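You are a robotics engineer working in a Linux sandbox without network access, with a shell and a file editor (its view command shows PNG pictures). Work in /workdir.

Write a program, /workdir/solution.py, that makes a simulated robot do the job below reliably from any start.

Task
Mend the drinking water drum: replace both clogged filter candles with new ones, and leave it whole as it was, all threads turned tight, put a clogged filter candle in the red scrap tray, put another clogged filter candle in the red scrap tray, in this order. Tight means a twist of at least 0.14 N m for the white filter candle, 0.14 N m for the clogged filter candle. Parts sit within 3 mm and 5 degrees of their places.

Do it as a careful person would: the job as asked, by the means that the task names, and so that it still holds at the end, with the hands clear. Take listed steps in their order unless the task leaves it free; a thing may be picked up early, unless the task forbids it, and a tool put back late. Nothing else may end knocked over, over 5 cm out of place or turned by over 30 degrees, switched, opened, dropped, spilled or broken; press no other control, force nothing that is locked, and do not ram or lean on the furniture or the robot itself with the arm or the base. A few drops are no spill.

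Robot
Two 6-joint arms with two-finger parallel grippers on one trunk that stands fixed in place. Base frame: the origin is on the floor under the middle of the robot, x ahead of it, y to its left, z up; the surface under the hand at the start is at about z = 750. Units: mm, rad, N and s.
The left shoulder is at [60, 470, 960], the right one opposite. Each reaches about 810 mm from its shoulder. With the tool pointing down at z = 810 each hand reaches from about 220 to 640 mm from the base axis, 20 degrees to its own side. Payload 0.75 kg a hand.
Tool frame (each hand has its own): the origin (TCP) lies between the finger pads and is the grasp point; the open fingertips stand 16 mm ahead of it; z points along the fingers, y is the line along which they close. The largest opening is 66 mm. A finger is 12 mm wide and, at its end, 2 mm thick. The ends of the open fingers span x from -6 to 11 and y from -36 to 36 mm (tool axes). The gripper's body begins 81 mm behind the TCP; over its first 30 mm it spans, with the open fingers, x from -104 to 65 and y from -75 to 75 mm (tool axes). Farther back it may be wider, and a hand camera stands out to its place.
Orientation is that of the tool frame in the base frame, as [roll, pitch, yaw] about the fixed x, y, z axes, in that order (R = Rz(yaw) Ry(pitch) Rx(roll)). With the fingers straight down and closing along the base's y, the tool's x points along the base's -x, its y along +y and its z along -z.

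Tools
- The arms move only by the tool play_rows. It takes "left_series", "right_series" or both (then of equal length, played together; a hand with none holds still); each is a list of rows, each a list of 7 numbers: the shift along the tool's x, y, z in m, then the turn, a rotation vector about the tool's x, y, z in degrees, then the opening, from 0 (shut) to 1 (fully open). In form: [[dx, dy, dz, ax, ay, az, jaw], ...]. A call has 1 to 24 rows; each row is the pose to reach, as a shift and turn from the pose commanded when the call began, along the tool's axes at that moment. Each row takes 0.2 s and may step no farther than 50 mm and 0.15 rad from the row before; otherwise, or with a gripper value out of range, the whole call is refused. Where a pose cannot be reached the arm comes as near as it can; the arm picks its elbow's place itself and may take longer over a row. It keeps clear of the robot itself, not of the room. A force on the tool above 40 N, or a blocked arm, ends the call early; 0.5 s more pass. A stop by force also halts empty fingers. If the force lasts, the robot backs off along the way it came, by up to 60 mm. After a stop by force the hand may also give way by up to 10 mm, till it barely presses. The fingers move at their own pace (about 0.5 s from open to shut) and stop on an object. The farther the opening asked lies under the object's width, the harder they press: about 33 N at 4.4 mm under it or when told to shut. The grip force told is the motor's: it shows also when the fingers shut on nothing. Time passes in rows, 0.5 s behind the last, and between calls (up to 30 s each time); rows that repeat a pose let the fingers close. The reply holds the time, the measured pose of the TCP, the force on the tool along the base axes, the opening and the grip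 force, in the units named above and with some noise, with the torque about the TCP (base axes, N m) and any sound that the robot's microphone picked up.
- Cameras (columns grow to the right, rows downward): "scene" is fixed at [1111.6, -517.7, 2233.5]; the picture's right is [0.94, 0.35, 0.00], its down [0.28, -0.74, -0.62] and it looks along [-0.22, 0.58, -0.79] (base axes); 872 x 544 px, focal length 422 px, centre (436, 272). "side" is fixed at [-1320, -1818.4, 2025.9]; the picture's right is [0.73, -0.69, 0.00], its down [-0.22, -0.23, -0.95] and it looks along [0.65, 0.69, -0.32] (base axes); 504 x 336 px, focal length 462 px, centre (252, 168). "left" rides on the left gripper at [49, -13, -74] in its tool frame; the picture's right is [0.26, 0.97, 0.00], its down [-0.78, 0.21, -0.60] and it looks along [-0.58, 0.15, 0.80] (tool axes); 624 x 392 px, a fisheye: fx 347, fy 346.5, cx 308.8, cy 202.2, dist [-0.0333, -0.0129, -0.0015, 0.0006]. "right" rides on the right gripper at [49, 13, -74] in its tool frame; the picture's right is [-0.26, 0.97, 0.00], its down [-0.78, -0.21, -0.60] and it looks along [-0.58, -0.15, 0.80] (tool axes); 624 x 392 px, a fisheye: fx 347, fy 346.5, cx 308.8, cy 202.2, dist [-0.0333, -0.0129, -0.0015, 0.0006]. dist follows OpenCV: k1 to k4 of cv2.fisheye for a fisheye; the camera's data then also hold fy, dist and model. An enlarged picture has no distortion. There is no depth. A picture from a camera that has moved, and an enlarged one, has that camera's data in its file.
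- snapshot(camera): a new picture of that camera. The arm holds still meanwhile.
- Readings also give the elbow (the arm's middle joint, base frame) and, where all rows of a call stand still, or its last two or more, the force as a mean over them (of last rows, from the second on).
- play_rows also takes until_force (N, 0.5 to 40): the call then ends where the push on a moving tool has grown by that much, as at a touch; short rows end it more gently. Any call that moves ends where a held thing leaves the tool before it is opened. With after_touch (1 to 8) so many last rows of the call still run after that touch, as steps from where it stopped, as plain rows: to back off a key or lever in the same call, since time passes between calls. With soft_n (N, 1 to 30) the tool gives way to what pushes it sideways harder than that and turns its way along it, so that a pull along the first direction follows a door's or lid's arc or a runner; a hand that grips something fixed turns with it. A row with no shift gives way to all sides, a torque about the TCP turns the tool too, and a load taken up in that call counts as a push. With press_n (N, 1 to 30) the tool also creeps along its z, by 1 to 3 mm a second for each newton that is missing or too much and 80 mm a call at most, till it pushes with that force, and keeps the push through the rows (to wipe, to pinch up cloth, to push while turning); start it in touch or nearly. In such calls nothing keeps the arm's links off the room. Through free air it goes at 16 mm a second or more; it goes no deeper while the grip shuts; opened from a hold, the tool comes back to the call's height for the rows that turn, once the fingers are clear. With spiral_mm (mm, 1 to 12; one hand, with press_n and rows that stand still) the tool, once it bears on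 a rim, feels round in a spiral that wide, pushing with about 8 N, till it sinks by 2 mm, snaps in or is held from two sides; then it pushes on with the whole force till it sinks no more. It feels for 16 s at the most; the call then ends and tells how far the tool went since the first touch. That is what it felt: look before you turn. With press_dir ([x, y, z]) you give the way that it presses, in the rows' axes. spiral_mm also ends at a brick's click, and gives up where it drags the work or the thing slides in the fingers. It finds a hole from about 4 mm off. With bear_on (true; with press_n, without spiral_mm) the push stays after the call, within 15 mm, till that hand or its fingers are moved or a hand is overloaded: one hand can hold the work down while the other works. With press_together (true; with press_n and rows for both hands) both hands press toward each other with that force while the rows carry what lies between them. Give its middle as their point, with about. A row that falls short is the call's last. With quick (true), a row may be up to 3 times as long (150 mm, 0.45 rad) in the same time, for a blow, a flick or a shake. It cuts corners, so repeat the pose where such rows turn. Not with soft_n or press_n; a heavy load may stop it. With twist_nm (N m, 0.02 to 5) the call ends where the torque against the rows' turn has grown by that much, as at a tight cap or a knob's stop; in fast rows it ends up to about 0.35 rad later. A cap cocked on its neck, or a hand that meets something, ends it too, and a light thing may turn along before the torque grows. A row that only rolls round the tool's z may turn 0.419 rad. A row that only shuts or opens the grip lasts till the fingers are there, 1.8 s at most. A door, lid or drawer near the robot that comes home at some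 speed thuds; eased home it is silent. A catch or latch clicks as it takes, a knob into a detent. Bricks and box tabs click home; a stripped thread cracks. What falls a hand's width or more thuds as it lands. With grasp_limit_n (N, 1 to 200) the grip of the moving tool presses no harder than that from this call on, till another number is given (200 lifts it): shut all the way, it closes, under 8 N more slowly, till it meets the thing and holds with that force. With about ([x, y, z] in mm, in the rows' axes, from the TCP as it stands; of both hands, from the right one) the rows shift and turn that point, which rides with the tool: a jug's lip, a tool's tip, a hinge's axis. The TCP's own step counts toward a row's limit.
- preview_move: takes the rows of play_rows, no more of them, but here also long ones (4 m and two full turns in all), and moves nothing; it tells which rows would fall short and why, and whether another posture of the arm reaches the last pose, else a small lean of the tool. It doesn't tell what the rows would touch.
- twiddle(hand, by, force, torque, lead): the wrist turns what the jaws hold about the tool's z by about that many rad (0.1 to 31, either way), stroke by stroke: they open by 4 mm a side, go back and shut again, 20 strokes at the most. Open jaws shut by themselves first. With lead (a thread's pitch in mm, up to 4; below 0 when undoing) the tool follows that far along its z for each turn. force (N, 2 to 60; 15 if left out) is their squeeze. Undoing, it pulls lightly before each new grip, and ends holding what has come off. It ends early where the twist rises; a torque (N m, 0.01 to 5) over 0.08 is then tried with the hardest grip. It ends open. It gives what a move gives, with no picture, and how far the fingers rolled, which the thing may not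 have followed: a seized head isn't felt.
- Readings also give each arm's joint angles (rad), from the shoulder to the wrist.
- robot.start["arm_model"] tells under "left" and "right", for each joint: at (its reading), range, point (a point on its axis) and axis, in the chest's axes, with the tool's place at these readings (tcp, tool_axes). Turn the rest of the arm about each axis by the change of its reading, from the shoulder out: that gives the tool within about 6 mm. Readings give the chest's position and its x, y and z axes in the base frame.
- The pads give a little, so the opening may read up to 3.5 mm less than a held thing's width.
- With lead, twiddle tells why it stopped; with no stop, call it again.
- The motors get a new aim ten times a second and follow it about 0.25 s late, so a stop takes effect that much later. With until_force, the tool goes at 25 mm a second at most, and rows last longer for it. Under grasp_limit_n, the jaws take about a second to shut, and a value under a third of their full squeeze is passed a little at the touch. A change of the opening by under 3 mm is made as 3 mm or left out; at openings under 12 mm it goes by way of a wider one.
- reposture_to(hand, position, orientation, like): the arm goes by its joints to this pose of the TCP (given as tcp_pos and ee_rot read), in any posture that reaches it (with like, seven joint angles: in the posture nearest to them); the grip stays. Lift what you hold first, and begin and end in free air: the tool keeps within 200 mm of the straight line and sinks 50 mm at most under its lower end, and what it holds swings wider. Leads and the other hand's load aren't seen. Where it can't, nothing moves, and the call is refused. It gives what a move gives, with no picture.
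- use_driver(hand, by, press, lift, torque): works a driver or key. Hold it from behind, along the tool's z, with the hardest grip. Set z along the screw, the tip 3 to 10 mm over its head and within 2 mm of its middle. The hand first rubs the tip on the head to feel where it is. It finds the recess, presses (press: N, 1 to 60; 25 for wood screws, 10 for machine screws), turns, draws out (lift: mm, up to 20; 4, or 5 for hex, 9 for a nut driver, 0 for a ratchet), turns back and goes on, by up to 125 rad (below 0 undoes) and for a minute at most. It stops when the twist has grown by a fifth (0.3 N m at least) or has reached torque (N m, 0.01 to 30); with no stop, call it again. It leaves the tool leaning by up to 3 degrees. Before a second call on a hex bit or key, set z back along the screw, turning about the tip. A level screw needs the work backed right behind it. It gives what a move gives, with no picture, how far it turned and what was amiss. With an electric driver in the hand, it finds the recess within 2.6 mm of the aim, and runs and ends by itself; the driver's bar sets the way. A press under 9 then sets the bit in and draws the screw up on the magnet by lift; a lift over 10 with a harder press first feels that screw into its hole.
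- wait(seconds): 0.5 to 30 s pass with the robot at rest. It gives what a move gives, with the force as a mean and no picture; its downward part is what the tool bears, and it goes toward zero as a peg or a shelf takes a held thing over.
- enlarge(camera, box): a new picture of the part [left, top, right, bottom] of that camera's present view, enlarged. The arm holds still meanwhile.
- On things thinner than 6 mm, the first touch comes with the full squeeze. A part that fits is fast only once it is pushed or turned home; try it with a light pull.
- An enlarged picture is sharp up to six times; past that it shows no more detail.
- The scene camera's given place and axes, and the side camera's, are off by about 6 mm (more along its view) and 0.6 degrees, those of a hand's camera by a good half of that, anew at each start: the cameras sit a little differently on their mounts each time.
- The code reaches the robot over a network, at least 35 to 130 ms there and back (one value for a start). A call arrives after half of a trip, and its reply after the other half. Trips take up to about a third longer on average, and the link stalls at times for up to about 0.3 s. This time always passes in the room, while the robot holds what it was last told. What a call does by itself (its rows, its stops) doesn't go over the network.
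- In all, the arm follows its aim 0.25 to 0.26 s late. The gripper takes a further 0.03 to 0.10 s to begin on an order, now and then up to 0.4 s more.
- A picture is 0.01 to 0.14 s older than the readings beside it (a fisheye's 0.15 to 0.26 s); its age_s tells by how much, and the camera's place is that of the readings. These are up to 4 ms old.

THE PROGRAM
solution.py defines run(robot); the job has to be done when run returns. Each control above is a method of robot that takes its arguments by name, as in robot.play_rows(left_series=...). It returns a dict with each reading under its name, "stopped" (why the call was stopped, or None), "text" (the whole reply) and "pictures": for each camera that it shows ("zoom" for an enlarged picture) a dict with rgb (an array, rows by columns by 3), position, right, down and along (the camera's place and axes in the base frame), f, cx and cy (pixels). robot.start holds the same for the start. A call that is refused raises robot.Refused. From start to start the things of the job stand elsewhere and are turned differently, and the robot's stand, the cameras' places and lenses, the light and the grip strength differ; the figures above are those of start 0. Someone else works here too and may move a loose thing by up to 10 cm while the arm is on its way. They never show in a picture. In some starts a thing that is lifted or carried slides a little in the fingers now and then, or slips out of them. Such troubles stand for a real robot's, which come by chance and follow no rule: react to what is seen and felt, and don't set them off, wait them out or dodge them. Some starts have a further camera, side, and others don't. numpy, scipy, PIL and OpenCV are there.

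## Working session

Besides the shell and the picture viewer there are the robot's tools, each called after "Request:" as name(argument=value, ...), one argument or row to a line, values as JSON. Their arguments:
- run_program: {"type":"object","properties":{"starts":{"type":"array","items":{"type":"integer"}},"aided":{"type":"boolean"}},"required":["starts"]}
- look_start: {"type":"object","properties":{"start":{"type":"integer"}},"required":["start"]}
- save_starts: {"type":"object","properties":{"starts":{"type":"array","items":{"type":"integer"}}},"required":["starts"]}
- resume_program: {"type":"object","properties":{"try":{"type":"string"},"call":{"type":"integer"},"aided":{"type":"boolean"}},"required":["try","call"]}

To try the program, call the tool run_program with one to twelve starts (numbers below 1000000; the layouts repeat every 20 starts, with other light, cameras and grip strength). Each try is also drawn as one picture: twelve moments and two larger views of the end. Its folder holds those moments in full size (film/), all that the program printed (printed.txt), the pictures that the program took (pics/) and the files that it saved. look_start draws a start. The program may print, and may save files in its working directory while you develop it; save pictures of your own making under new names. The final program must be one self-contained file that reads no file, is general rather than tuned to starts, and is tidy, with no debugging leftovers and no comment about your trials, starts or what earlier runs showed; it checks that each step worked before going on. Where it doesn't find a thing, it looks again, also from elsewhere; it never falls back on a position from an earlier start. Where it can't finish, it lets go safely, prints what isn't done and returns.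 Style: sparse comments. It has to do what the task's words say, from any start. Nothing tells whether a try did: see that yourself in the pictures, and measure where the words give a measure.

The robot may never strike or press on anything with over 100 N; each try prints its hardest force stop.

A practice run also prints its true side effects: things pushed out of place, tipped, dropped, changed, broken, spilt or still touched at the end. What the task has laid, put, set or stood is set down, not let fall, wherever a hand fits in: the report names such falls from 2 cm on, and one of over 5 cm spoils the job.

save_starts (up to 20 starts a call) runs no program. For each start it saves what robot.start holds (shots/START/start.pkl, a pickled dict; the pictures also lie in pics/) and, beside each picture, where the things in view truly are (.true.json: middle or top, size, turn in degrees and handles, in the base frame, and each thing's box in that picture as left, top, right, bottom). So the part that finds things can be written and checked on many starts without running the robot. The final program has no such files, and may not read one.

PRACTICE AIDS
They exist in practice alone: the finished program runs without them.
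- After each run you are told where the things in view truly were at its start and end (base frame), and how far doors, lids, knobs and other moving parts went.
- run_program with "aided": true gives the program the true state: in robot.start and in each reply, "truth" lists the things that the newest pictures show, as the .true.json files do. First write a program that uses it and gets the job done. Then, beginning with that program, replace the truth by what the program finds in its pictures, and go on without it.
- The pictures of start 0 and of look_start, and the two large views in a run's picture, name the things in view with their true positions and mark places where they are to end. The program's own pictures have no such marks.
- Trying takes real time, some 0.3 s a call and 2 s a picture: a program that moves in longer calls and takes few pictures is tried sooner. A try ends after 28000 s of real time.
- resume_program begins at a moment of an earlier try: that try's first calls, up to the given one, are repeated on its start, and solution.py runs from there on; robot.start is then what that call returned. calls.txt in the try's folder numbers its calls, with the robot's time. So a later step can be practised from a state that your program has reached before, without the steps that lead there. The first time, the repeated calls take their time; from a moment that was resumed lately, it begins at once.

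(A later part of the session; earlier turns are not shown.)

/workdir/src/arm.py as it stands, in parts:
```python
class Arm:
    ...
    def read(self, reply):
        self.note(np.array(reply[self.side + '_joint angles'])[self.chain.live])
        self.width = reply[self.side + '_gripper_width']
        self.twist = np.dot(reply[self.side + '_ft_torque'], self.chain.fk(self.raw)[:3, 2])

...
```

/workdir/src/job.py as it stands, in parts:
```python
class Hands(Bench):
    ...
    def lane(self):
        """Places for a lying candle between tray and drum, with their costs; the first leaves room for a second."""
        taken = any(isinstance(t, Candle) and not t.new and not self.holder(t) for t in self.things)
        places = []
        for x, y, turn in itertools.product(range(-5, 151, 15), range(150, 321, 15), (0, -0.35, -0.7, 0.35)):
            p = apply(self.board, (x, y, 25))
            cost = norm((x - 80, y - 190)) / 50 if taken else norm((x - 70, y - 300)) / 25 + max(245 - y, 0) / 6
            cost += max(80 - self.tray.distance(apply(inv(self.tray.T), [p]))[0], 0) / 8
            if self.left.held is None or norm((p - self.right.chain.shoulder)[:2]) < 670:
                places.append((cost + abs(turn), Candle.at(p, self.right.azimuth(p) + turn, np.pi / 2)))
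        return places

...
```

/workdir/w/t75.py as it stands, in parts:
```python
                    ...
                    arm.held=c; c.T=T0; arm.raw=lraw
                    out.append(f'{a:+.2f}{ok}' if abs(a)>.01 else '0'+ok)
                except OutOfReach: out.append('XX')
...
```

```bash
cd /workdir && python3 - <<'EOF'
def sub(f,a,b):
    s=open(f).read(); assert s.count(a)==1,(f,a,s.count(a)); open(f,'w').write(s.replace(a,b))
sub('src/job.py',"""        places = []
        for x, y, turn in itertools.product(range(-5, 151, 15), range(150, 321, 15), (0, -0.35, -0.7, 0.35)):
""","""        places, turns = [], (0, -0.35, -0.7, 0.35) + (0.7, 1.05, 1.4, -1.05, -1.4) * bool(self.left.held)
        for x, y, turn in itertools.product(range(-5, 151, 15), range(150, 321, 15), turns):
""")
EOF
cd w; sed -i "s/out.append(f'{a:+.2f}{ok}' if abs(a)>.01 else '0'+ok)/tn=bearing(place[:3,2])-J.right.azimuth(place[:3,3]); out.append((f'{a:+.2f}' if abs(a)>.01 else '0')+ok+f'({tn:.1f})')/; s/{o:6}/{o:13}/" t75.py
timeout 550 python3 t75.py 021_start61 021_start62 > a.txt & timeout 550 python3 t75.py 021_start70 022_start75 021_start71 > b.txt; wait; cat a.txt b.txt
```

```text
021_start61 149 [428. 149.] 0(-0.8)       0(1.5)        0(1.5)        0(1.5)        +0.35(1.5)    |             0(-0.4)       0(0.8)        0(1.5)        0(1.5)        0(1.5)        |            
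021_start61 396 [422. 151.] 0(-1.5)       0(1.5)        0(0.8)        0(1.2)        +0.35(1.2)    |             0(-1.5)       0(1.5)        0(1.5)        0(0.8)        0(1.5)        |            
021_start62 165 [515. 251.] 0(-0.8)       0(1.1)        0(1.1)        0(1.5)        +0.35(1.5)    |             0(-0.0)       0(0.8)        0(1.5)        0(1.5)        0(1.5)        |            
021_start62 650 [502. 258.] 0(0.4)        +0.35(-0.0)   0(1.5)        0(1.5)        +0.35(1.5)    |             0(0.0)        0(0.4)        0(1.5)        0(1.5)        0(1.5)        |            
021_start70 208 [499. 168.] 0(-0.8)       0(1.1)        0(1.5)        0(1.5)        +0.35(1.5)    |             0(-0.4)       0(0.8)        0(1.1)        0(1.5)        0(1.5)        |            
021_start70 492 [530. 156.] +0.70(-1.5)   -0.35!R(1.5)  0!R(1.5)      0(1.5)        +0.35(1.5)    |             0(0.0)        0(0.4)        0!R(1.5)      0(1.5)        0!R(1.5)      |            
022_start75 167 [481. 143.] 0(-0.8)       0(0.8)        0(1.5)        0(1.5)        +0.35(1.5)    |             0(-0.4)       0(0.8)        0(1.5)        0(1.5)        0(1.5)        |            
021_start71 144 [480. 208.] 0(-0.8)       0(1.1)        0(1.5)        0(1.5)        +0.35(1.5)    |             0(-0.0)       0(1.1)        0(1.5)        0(1.5)        0(1.5)        |            
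021_start71 437 [470. 219.] 0(0.4)        0(1.2)        0(0.8)        0(0.8)        +0.35(0.8)    |             0(0.0)        0(0.4)        0(1.2)        0(0.8)        0(1.5)        |            
```

```bash
cd /workdir; cat build.sh; wc -l src/*.py
```

```text
#!/bin/bash
cd /workdir/src; cat kin.py things.py vision.py arm.py room.py survey.py job.py main.py > ../solution.py
if [ "$1" != final ]; then cat dev.py $( [ -n "$1" ] && echo $1.py ) >> ../solution.py; fi
   233 src/arm.py
    81 src/dev.py
   616 src/job.py
   140 src/kin.py
    17 src/m10.py
    14 src/m11.py
    40 src/m12.py
   104 src/m7.py
    21 src/m8.py
    12 src/m9.py
    21 src/main.py
   126 src/room.py
   171 src/survey.py
   253 src/things.py
   183 src/vision.py
  2032 total
```

```bash
cd /workdir; cat src/job.py
```

```text
class Hands(Bench):
    """Taking, passing and laying down. The left hand takes a candle by its top, the right one by its side."""

    AJAR = 0.87
    TOP = pose(23 * Z)

    @staticmethod
    def grip(depth, slant, spin=0, roll=0):
        return pose(depth * Z, rot(rad(spin) * Z) @ rot(rad(slant) * Y) @ rot(rad(roll) * Z))

    @staticmethod
    def approach(grasp, far=75, near=45):
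        return [backed(grasp, far), backed(grasp, near), grasp]

    def close_on(self, arm, thing, q, poses):
        """Closes in on a thing with a look from each of two poses, and shuts the fingers at the third."""
        far, near, grasp = (inv(thing.T) @ T for T in poses[:3])
        if arm.jaw < 1:
            arm.grip(1.0)
        self.go(arm, q)
        self.see(arm, thing)
        if norm(gap(poses[2], thing.T @ grasp) * [1, 1, 1, 120, 120, 120]) > 32:
            raise Trouble(f'the {thing.name} has moved')
        if norm(gap(arm.T, thing.T @ far)[:3]) > 12:
            arm.move(thing.T @ far)
        for _ in range(3):
            if norm(gap(arm.T, thing.T @ near)[:3]) < 4.5:
                break
            arm.move(thing.T @ near, step=15, within=3)
            self.see(arm, thing)
        arm.move(thing.T @ grasp, step=10, within=1.5)
        arm.grip(0.0)
        if abs(arm.width - thing.GRIP) > 5:
            raise Trouble(f'the {arm.side} hand has no proper grip')

    def hold(self, arm, thing):
        if isinstance(thing, Candle):
            toward = thing.T[:3, :2].T @ (arm.T[:3, 0] + arm.T[:3, 2])
            thing.T = thing.T @ pose(R=rot(bearing(toward) * Z))
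        arm.held, arm.hold = thing, inv(arm.T) @ thing.T

    def release(self, arm, jaws=(AJAR,), distance=70):
        """Opens the fingers, by stages if need be, and draws them back."""
        arm.press(0)
        self.placed()
        arm.held = None
        for jaw in jaws:
            arm.grip(max(jaw, arm.jaw))
        ways = (backed(arm.T, d) for d in np.linspace(distance, 42, 3))
        clear = [T for T in ways if arm.chain.stretch(T) > 3 and arm.line(T, 25)]
        if clear:
            arm.move(clear[0], step=10)

    def lower(self, arm, place, within=2.5):
        arm.move(shifted(place @ inv(arm.hold), 14 * Z), step=15, within=within)
        arm.move(shifted(place @ inv(arm.hold), -4 * Z), step=4, touch=True)

    def pick_up(self, arm, candle):
        """Takes a candle by its side."""
        slants, options = ((0, 72), (0.3, 84), (0.4, 66), (0.8, 60)), []
        for spin, (cost, slant) in itertools.product(range(0, 360, 8), slants):
            grasp = candle.T @ self.grip(72 if candle.new else 68, slant, spin)
            if abs(grasp[2, 1]) < 0.55 and grasp[2, 2] < 0.1:
                options.append((cost + 3 * abs(grasp[2, 1]), self.approach(grasp) + [shifted(grasp, 60 * Z)]))
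        self.close_on(arm, candle, *self.choose(arm, options, [candle]))
        self.hold(arm, candle)
        arm.move(shifted(arm.T, 60 * Z), step=10, within=15)

    def tight_grips(self, arm, candle):
        """Grips on a candle that leave the hand the most room: (cost, poses) with the way down and up again."""
        drum, hand = self.drum, arm.shape(self.AJAR)
        inside = norm((candle.middle - drum.p)[:2]) < drum.BORE
        lift = (150 if inside else 60) * Z

        def way(grip):
            grasp = backed(candle.T @ self.grip(*grip), 9 * (grip[1] > 50))
            near = backed(grasp, 34)
            return [shifted(near, 0.65 * lift), shifted(near, 30 * Z), near, grasp, shifted(grasp, lift)]

        def room(T):
            if inside:
                return drum.distance(apply(inv(drum.T) @ T, hand), wall=400).min()
            return self.distances(apply(T, hand), [candle]).min()

        def cost(grip):
            poses = way(grip)
            slope = 1 + poses[0][2, 2]
            if slope > 0.3 or arm.chain.stretch(poses[-1]) < 8 or arm.solve(poses[0], 0.1) is None:
                return np.inf
            depth, slant, _, roll = grip
            awkward = abs(depth - 62) * (slant > 50) / 25 + abs(np.sin(rad(roll))) * 8 + 4 * slope
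            return awkward + 0.6 * max(10 - min(room(T) for T in poses[2:4]), 0)

        # The bounds of depth, slant, spin and roll: by the side either way round, and by the top.
        kinds = [((22, 55, -200, roll - 12), (94, 125, 200, roll + 12)) for roll in (0, 180)]
        kinds += [((23, -33, -200, 0), (23, 33, 200, 0))] * (arm is self.left)
        options = [(cost(grip), way(grip)) for kind in kinds for grip in search(cost, *kind, self.dice)]
        return [(total, poses) for total, poses in options if total < 12]

    def fish_out(self, arm, candle):
        """Takes a candle from a tight spot; the hand leaves straight up, with it or without."""
        q, (_, above, near, grasp, out) = self.choose(arm, self.tight_grips(arm, candle), self.things + self.furniture)
        spot, shift = apply(inv(candle.T), grasp[:3, 3]), np.zeros(3)
        arm.grip(self.AJAR)
        self.go(arm, q)
        try:
            arm.move(above, step=12, within=4)
            self.see(arm, candle)
            off = apply(candle.T, spot) - grasp[:3, 3]
            if norm(off) > 10:
                raise Trouble(f'the {candle.name} has moved')
            shift = off
            for T in (near, grasp):
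                arm.move(shifted(T, shift), step=10, within=3)
            arm.grip(0.0)
            if not candle.GRIP - 5 < arm.width < 2 * candle.COLLAR[0][1] + 2:
                raise Trouble(f'the {arm.side} hand has no proper grip')
            self.hold(arm, candle)
        finally:
            if not arm.held:
                candle.lost = True
                arm.grip(self.AJAR)
            arm.move(shifted(out, shift), step=8, within=15)

    def passable(self, arm):
        """Looks whether a hand holds its candle so that the other one can take it."""
        self.track(arm.look(), arm.held)
        flipped, _, upright, depth = inv(arm.hold)[2]
        return upright > 0.75 if arm is self.left else -0.3 < upright < 0.68 and flipped < 0 and 56 < depth < 90

    def hand_over(self, giver, taker):
        candle, best = giver.held, (np.inf, None, None)
        if taker is self.left:
            grips = [(abs(lean) / 3, self.grip(23, lean)) for lean in (0, -5, 5, -10, 10)]
        else:
            grips = [((slant + depth - 128) / 4, self.grip(depth, slant))
                     for slant, depth in itertools.product((60, 68, 84, 100), (68, 76))]
        places = itertools.product((110, 150, 200), (15, 55), (170, 210, 250, 290), (30, 45), (-60, -85))
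        for z, x, y, lean, azimuth in places:
            T = Candle.at(apply(self.board, (x, y, z)), rad(azimuth), rad(lean))
            offered, cost = T @ inv(giver.hold), z / 80 + self.whim()
            if cost < best[0]:
                extra, q = self.rate(giver, [offered, backed(offered, 70)], [taker])
                cost += extra
            if cost < best[0]:
                cost += self.rate(taker, self.approach(T @ grips[0][1]), [giver])[0]
                best = min(best, (cost, q, offered), key=lambda b: b[0])
        if best[1] is None:
            raise OutOfReach('the hands cannot meet')
        self.park(taker)
        self.go(giver, best[1])
        giver.press(0)
        if not self.passable(giver):
            raise Trouble(f'the {candle.name} has slid in the fingers')
        options = [(cost, self.approach(candle.T @ grip)) for cost, grip in grips]
        self.close_on(taker, candle, *self.choose(taker, options, [candle], least=-11))
        self.placed()
        self.hold(taker, candle)
        giver.held = None
        self.release(giver)
        self.park(giver)

    def fetch(self, arm, candle):
        """Gets a loose candle into a hand, wherever it is."""
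        for take, picker in itertools.product((self.pick_up, self.fish_out), (self.right, self.left)):
            if not self.holder(candle):
                with contextlib.suppress(OutOfReach):
                    take(picker, candle)
        holder = self.holder(candle)
        if not holder:
            raise OutOfReach(f'neither hand can take the {candle.name}')
        if self.left in (arm, holder) and not self.passable(holder):
            self.lay(holder, self.lane())
            self.pick_up(self.right, candle)
        if arm.held is not candle:
            self.hand_over(self.other(arm), arm)

    def lane(self):
        """Places for a lying candle between tray and drum, with their costs; the first leaves room for a second."""
        taken = any(isinstance(t, Candle) and not t.new and not self.holder(t) for t in self.things)
        places, turns = [], (0, -0.35, -0.7, 0.35) + (0.7, 1.05, 1.4, -1.05, -1.4) * bool(self.left.held)
        for x, y, turn in itertools.product(range(-5, 151, 15), range(150, 321, 15), turns):
            p = apply(self.board, (x, y, 25))
            cost = norm((x - 80, y - 190)) / 50 if taken else norm((x - 70, y - 300)) / 25 + max(245 - y, 0) / 6
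            cost += max(80 - self.tray.distance(apply(inv(self.tray.T), [p]))[0], 0) / 8
            if self.left.held is None or norm((p - self.right.chain.shoulder)[:2]) < 670:
                places.append((cost + abs(turn), Candle.at(p, self.right.azimuth(p) + turn, np.pi / 2)))
        return places

    def way_down(self, arm, places):
        """Plans how to lay the held candle; where the hand cannot level it, it has to pivot in the fingers."""
        hold, balls = arm.hold, arm.held.BALLS
        places = [(cost + 2 * abs(spin), place @ pose(R=rot(spin * Z))) for cost, place in places
                  if np.min(self.distances(apply(place, balls[:, :3])) - balls[:, 3]) > 8 for spin in (0, -0.25, 0.25)]
        try:
            for pivot in (pose(R=rot(angle * Y)) for angle in (0, 0.35, -0.35, 0.7, -0.7)):
                arm.hold = pivot @ hold
                tools = [(cost, place @ inv(arm.hold)) for cost, place in places]
                with contextlib.suppress(OutOfReach):
                    q, poses = self.choose(arm, [(cost, [shifted(T, 85 * Z), T, backed(T, 70)]) for cost, T in tools])
                    return q, poses[1] @ arm.hold, pivot
        finally:
            arm.hold = hold
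        raise OutOfReach(f'the {arm.side} hand has no place for the {arm.held.name}')

    def lay(self, arm, places, tray=None):
        """Lays the held candle at the best of some (cost, pose), on the board or in a tray."""
        candle = arm.held
        self.track(arm.look(), candle)
        q, place, pivot = self.way_down(arm, places)
        self.go(arm, q)
        self.track(arm.look(), candle)
        if tray and arm.hidden(tray, arm.T) < 0.7:
            place = inv(tray.resting()) @ place
            self.see(arm, tray)
            place = tray.resting() @ place
        arm.hold = pivot @ arm.hold
        self.lower(arm, place)
        eased = max(0.78, (arm.width + 5.5) / 66)
        self.release(arm, (eased, eased, self.AJAR if tray else 1.0))
        candle.T, candle.fallen = place, False
        self.see(arm, candle)


class Job(Hands):
    ROLL, TIGHT = 2.95, 0.39
    TURNED = loose(5, 0.5, 1.5, 6)

    def __init__(self, robot):
        super().__init__(robot)
        self.closed, self.home = None, None

    def carry_lid(self, places):
        """Takes the lid by its knob, brings it over the best of some (cost, pose), and returns that pose."""
        arm, lid, options = self.left, self.lid, []

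        def high(T, grip):
            return shifted(T, (BOARD + self.drum.HEIGHT + 32 - T[2, 3]) * Z) @ grip

        if arm.held:
            self.placed()
            grips = [(0, inv(arm.hold))]
        else:
            lid.T, grips = lid.resting(), []
            knob = apply(lid.T, 37 * Z)
            for lean, swing in itertools.product((16, 24, 32, 40), (0, -0.25, 0.25)):
                grasp = backed(pose(knob, downward(arm.azimuth(knob) + swing, rad(lean))), 9)
                grips.append((abs(lean - 24) / 20 + abs(swing), inv(lid.T) @ grasp))
        for (cost, place), (extra, grip) in itertools.product(places, grips):
            taking = [] if arm.held else self.approach(lid.T @ grip, 75, 35)
            options.append((cost + extra, taking + [high(lid.T, grip), high(place, grip), place @ grip]))
        q, poses = self.choose(arm, options, [lid])
        place = poses[-1] @ (arm.hold if arm.held else inv(poses[2]) @ lid.T)
        if not arm.held:
            self.close_on(arm, lid, q, poses)
            self.hold(arm, lid)
        arm.move(high(lid.T, inv(arm.hold)), step=15, within=6)
        self.see(arm, lid)
        arm.move(high(place, inv(arm.hold)))
        self.see(arm, lid)
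        return place

    def open_drum(self):
        arm, lid = self.left, self.lid
        if lid.lost:
            self.seek(lid)
        if arm.held or lid.p[2] > BOARD + 75:
            if self.home is None and not arm.held:
                self.drum.T = pose((*lid.middle[:2], BOARD), self.drum.T[:3, :3])
            places = []
            for x, y in itertools.product(range(30, 391, 20), range(230, 671, 20)):
                place = pose(apply(self.board, (x, y, 0)), lid.resting()[:3, :3])
                column = np.vstack([apply(place, lid.BALLS[:, :3] + z * Z) for z in (0, 40, 150)])
                away = norm(place[:3, 3] - self.drum.p)
                if 248 < away < 300 and self.distances(column, [lid]).min() > 28:
                    places.append((away / 30 + 3 * (y < 450), place))
            place = self.carry_lid(places)
            self.lower(arm, place)
            self.release(arm)
            lid.T = place
            self.see(arm, lid)

    def find_sockets(self):
        """Sees how the drum is turned; socket 0 becomes the farther one."""
        drum = self.drum
        self.seek(drum, distance=260)
        if drum.T[:3, 0] @ (drum.p - self.left.chain.shoulder) > 0:
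            drum.T = drum.T @ pose(R=rot(np.pi * Z))
        self.home = drum.resting()
        self.closed = inv(self.home) @ pose((*self.home[:2, 3], self.lid.LEVELS[1]), self.lid.resting()[:3, :3])

    def find_drum(self):
        """Seeks the drum anew; where someone has moved it, that is its place from now on."""
        if self.left.held:
            self.fetch(self.right, self.left.held)
        before = self.drum.resting()
        self.seek(self.drum, distance=260)
        shift = gap(before, self.drum.resting())[:3]
        if norm(shift) > 30:
            self.home = shifted(self.home, shift)

    def astray(self, goal, shift, turn):
        off = gap(self.drum.resting(), goal)
        return norm(off[:3]) > shift or abs(off[5]) > turn

    def slide(self, goal):
        """Slides the drum over the board by one of its candles, which may ease that one's thread."""
        arm, drum, options = self.left, self.drum, []
        if arm.held:
            self.fetch(self.right, arm.held)
        drum.T = drum.resting()
        for (candle, seat), lean in itertools.product(drum.parts(), rad([0, 12, 24])):
            p = apply(drum.T @ seat, self.TOP[:3, 3])
            grasp = pose(p, downward(arm.azimuth(p), lean))
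            if arm.chain.stretch(goal @ inv(drum.T) @ grasp) > 6:
                options.append((3 * lean + 20 * (candle.undone > 1) + 5 * candle.new, self.approach(grasp)))
        self.close_on(arm, drum, *self.choose(arm, options))
        candle = min(drum.parts(), key=lambda part: norm(gap(drum.T @ part[1], arm.T)[:2]))[0]
        candle.undone = max(candle.undone, 0.5 * candle.new)
        arm.move(goal @ inv(drum.resting()) @ arm.T, step=4, within=2.5)
        drum.T = goal
        self.release(arm)
        self.see(arm, drum, spread=self.TURNED)

    def bring_near(self, k):
        """Keeps the drum as near to its place as the reach for a socket allows."""
        arm, drum = self.left, self.drum
        if drum.lost:
            self.find_drum()
        above = shifted(drum.seat(k) @ self.TOP, 45 * Z)
        lack = 18 - arm.chain.stretch(self.home @ above)
        goal = shifted(self.home, -1.05 * lack * (lack > 4) * heading(arm.azimuth(apply(self.home, above[:3, 3]))))
        if arm.chain.stretch(drum.resting() @ above) < 9 or self.astray(goal, 25, 0.28):
            self.slide(goal)

    def way_in(self, k, grip, heights, rolls):
        """Plans the way down to a socket by two heights, leaning about the candle's tip where the arm is short."""
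        arm, drum, options = self.left, self.drum, []
        drum.T = drum.resting()
        tip = apply(drum.T @ drum.seat(k), Candle.LENGTH * Z)

        def tool(height, roll, lean=0.0):
            axes = downward(arm.azimuth(tip), lean, -roll - arm.offset[5])
            return backed(pose(tip + height * Z, axes), Candle.LENGTH) @ grip

        for roll in rolls:
            cost = sum(4 * arm.hidden(drum, tool(height, roll)) for height in heights)
            options += [(cost + 2 * lean, [tool(heights[0], roll, lean), tool(heights[1], roll), tool(0, roll)])
                        for lean in rad([0, 6, 12, 18, 24])]
        return self.choose(arm, options)

    def grip_socket(self, k, way):
        """Grips a socket's candle with room for the wrist to roll one way; tells whether the grip is a new one."""
        arm, height = self.left, 80
        if arm.jaw == 0:
            if way * arm.raw[5] < self.ROLL - 0.4:
                return False
            self.release(arm, distance=46)
            arm.roll(-way * self.ROLL)
            height = 44
        self.bring_near(k)
        self.close_on(arm, self.drum, *self.way_in(k, self.TOP, (height, 44), [-way * self.ROLL]))
        return True

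    def turn(self, k, angle, force=6, **options):
        """Unscrews a socket's candle by an angle, leaning on it; tells whether no twist stopped it."""
        arm, candle = self.left, self.drum.candles[k]
        way, goal = np.sign(angle), candle.undone + angle
        while way * (goal - candle.undone) > 0.08:
            self.grip_socket(k, way)
            arm.press(force)
            before = arm.raw[5]
            ran = arm.roll(np.clip(arm.command[5] + goal - candle.undone, -self.ROLL, self.ROLL), touch=True, **options)
            candle.undone += arm.raw[5] - before
            if not ran or abs(arm.raw[5] - arm.command[5]) > 0.06:
                return False
        return True

    def loosen(self, k):
        """Breaks a thread's hold while leaning on it, so that the drum does not turn along."""
        arm, drum = self.left, self.drum
        self.grip_socket(k, 1)
        for force in (14, 22, 28):
            before, roll, undone = drum.T, arm.command[5], drum.candles[k].undone
            self.turn(k, 0.22, force, step=0.06)
            self.see(arm, drum, spread=self.TURNED)
            if abs(gap(before, drum.T)[5]) < 0.1:
                return self.turn(k, 1.3, force, step=0.15)
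            arm.roll(roll, step=0.06, touch=True)
            drum.T, drum.candles[k].undone = before, undone
        raise Trouble('the drum turns along with the candle')

    def detach(self, k):
        candle = self.drum.candles[k]
        candle.T, candle.lost = self.drum.T @ self.drum.seat(k), False
        self.drum.candles[k] = None
        self.things.append(candle)

    def attach(self, k, candle):
        self.left.held, self.drum.candles[k] = None, candle
        self.things.remove(candle)

    def gauge(self, k, candle):
        """How far a candle's tip is beside and above its seat."""
        tip = apply(inv(self.drum.T @ self.drum.seat(k)) @ candle.T, candle.LENGTH * Z)
        return norm(tip[:2]), candle.LENGTH - tip[2]

    def take_out(self, k):
        arm, drum, candle = self.left, self.drum, self.drum.candles[k]
        if not candle:
            return
        if candle.undone > candle.THREAD - 0.5:
            # A thread that has only just caught lets go only after it has been turned in a little.
            candle.undone = candle.THREAD
            self.grip_socket(k, 0.5)
        elif candle.undone < 1 or candle.new:
            self.loosen(k)
        if not self.turn(k, candle.THREAD - 1.2 - candle.undone):
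            raise Trouble(f'the {candle.name} does not turn')
        self.turn(k, 3.8, step=0.15, twist_nm=0.32)
        self.detach(k)
        self.hold(arm, candle)
        low = arm.T
        arm.move(shifted(low, 20 * Z), step=5, touch=True)
        if not self.track(arm.look(), drum) or norm(gap(drum.T, drum.resting()) * [0, 0, 1, 120, 120, 0]) > 5:
            arm.move(shifted(low, -2 * Z), step=5, touch=True)
            self.attach(k, candle)
            raise Trouble(f'the {candle.name} is not free of its thread')
        arm.move(self.way_in(k, inv(arm.hold), (155, 22), [arm.raw[5]])[1][0], step=15)

    def fetch(self, arm, candle):
        """Also gets a candle that has fallen back into a socket."""
        drum = self.drum
        if candle.lost:
            self.track(self.seek(candle).view, drum)
            for k in (0, 1):
                if not drum.candles[k] and self.gauge(k, candle)[0] < 8 and candle.T[2, 2] < -0.995:
                    self.attach(k, candle)
                    candle.undone = candle.THREAD
        if candle in drum.candles:
            self.take_out(drum.candles.index(candle))
        super().fetch(arm, candle)

    def lay_aside(self, candle):
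        self.fetch(self.right, candle)
        self.lay(self.right, self.lane())

    def put_in(self, k):
        """Stands a new candle in a socket."""
        arm, drum, candle = self.left, self.drum, self.new[k]
        self.bring_near(k)
        self.fetch(arm, candle)
        if not self.track(arm.look(), candle) or arm.hold[2, 2] < 0.96:
            self.fetch(self.right, candle)
            self.fetch(arm, candle)
            self.see(arm, candle)
        q, poses = self.way_in(k, inv(arm.hold), (155, 22), np.linspace(-1, 2.6, 10))
        above, hover = (inv(drum.T) @ T @ arm.hold for T in poses[:2])
        self.go(arm, q)
        self.see(arm, drum, candle)
        arm.move(drum.T @ above @ inv(arm.hold), within=8)
        for _ in range(6):
            for within in (2.5, 1.0, 1.0, 1.0):
                arm.move(drum.T @ hover @ inv(arm.hold), 12, within, point=apply(arm.hold, candle.LENGTH * Z))
                self.see(arm, drum, candle)
                if self.gauge(k, candle)[0] < 1.4:
                    break
            arm.move(shifted(drum.T @ hover @ inv(arm.hold), -19 * Z), step=4, touch=True)
            self.see(arm, drum, candle)
            beside, rise = self.gauge(k, candle)
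            if beside < 3 and rise < 8.4:
                self.attach(k, candle)
                candle.undone = candle.THREAD
                if norm(apply(arm.hold, candle.LENGTH * Z)[:2]) > 4:
                    self.release(arm)
                return
        arm.move(poses[0], step=15)
        raise Trouble('the new candle does not find its socket')

    def snug(self, k):
        """Turns a candle on in small steps; tells whether the twist has come up to tight."""
        arm, drum, candle = self.left, self.drum, self.drum.candles[k]
        twists, pressing = [0], False
        while candle.undone > -4:
            if self.grip_socket(k, -1) or not pressing:
                arm.press(14)
                first = drum.T
            step = 0.04 if twists[-1] < 0.2 else 0.012 * (twists[-1] < self.TIGHT)
            pressing = arm.roll(arm.command[5] - step, touch=True)
            candle.undone -= max(step, 0.01)
            twists.append(-arm.twist)
            if min(twists[-2:]) > self.TIGHT:
                return True
            if len(twists) % 16 == 0:
                self.see(arm, drum, spread=self.TURNED)
                if gap(first, drum.T)[5] < -0.12:
                    if np.median(twists[-5:]) < self.TIGHT - 0.08:
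                        raise Trouble('the drum turns along with the candle')
                    return True
        return False

    def fit(self, k):
        """Puts a new candle in and screws it tight; one that does not go home comes out again."""
        arm, drum, candle = self.left, self.drum, self.new[k]
        if candle not in drum.candles:
            self.put_in(k)
        if candle.undone > 1:
            self.turn(k, 0.6 - candle.undone, twist_nm=0.2)
        tight = self.snug(k)
        arm.roll(arm.raw[5])
        self.release(arm)
        self.see(arm, drum, spread=self.TURNED)
        self.detach(k)
        seen = arm.look().track(candle, candle.T, candle.SPREAD)
        candle.T = seen.T
        home = self.gauge(k, candle)[1] < 3.5 if seen.sure else candle.undone < 3
        self.attach(k, candle)
        if not (tight and home):
            self.take_out(k)
            raise Trouble('the new candle does not come tight on its seat')
        candle.undone = 0.0

    def lid_lean(self):
        """Looks which way the lid leans: toward its low side."""
        self.see(self.left, self.lid, spread=self.HELD)
        return self.lid.T[:3, 2] * (1, 1, 0)

    def close_drum(self):
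        arm, lid, drum = self.left, self.lid, self.drum
        self.open_drum()
        self.find_drum()
        if self.astray(self.home, 30, 0.35):
            self.slide(self.home)
        for k, candle in enumerate(self.new):
            if candle.undone:
                self.fit(k)
        place = self.carry_lid([(0, drum.resting() @ self.closed)])
        for _ in range(6):
            self.lower(arm, place, within=0.8)
            lean = self.lid_lean()
            if norm(lean) < rad(1.2):
                break
            place = shifted(place, 1.8 * unit(lean))
        if norm(lean) < rad(3) and lid.p[2] < lid.LEVELS[1] + 6:
            self.release(arm)
        if arm.held or norm(self.lid_lean()) > rad(1.3) or lid.p[2] > lid.LEVELS[1] + 3:
            raise Trouble('the lid does not sit in the drum')
        self.park(arm)

    def in_tray(self, candle):
        inside = abs(apply(inv(self.tray.resting()), candle.middle)) < [*(self.tray.HALF - 15), 48]
        return inside.all() and not self.holder(candle)

    def scrap(self, candle):
        tray = self.tray
        if tray.lost and self.right.held:
            self.lay_aside(self.right.held)
        if not self.right.held:
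            self.seek(tray, distance=260)
        if candle.lost:
            self.seek(candle)
        if candle.fallen and self.in_tray(candle):
            with contextlib.suppress(OutOfReach):
                self.fetch(self.right, candle)
        if not self.in_tray(candle):
            self.fetch(self.right, candle)
            spots = itertools.product((-4, 4), (-51, -43, -35, 0, 35, 43, 51), (0, np.pi), (0, -0.2, 0.2))
            self.lay(self.right, [(abs(abs(y) - 43) / 12 + abs(turn),
                                   tray.resting() @ Candle.at((x, y, tray.FLOOR + 25), end + turn, np.pi / 2))
                                  for x, y, end, turn in spots], tray)
        if not self.in_tray(candle):
            raise Trouble('the clogged candle does not lie in the tray')

    def clear(self):
        for arm in self.arms:
            self.park(arm)

    def recover(self):
        """Frees the empty hands, and takes the full ones off whatever they touch."""
        empty, full = ([arm for arm in self.arms if bool(arm.held) == loaded] for loaded in (False, True))
        for arm in empty + full + empty:
            arm.lag = arm.LAG.copy()
            with contextlib.suppress(Trouble):
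                other = self.other(arm)
                if arm.held and other.distance(arm.balls(arm.q)[0], other.q, False).min() < 45:
                    arm.move(backed(arm.T, 45), step=8)
                elif arm.held:
                    arm.move(shifted(arm.T, 15 * Z), step=8)
                elif arm.jaw == 0 or self.gaps(arm, [arm.q]).min() < 15:
                    self.release(arm)

    def attempt(self, step, *arguments):
        for self.failures in range(7):
            try:
                step(*arguments)
                return True
            except Trouble as trouble:
                print(f'Trouble: {trouble}.')
                self.recover()
        return False

    def let_go(self):
        for arm in self.arms:
            if arm.held is self.lid:
                self.attempt(self.open_drum)
            elif arm.held:
                self.attempt(self.lay_aside, arm.held)
        for arm in self.arms:
            with contextlib.suppress(Trouble):
                if arm.held:
                    centres, radii = arm.balls(arm.q)
                    arm.move(shifted(arm.T, (BOARD - np.min(centres[:, 2] - radii)) * Z), step=5, touch=True)
                    self.release(arm)
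        self.attempt(self.clear)
```

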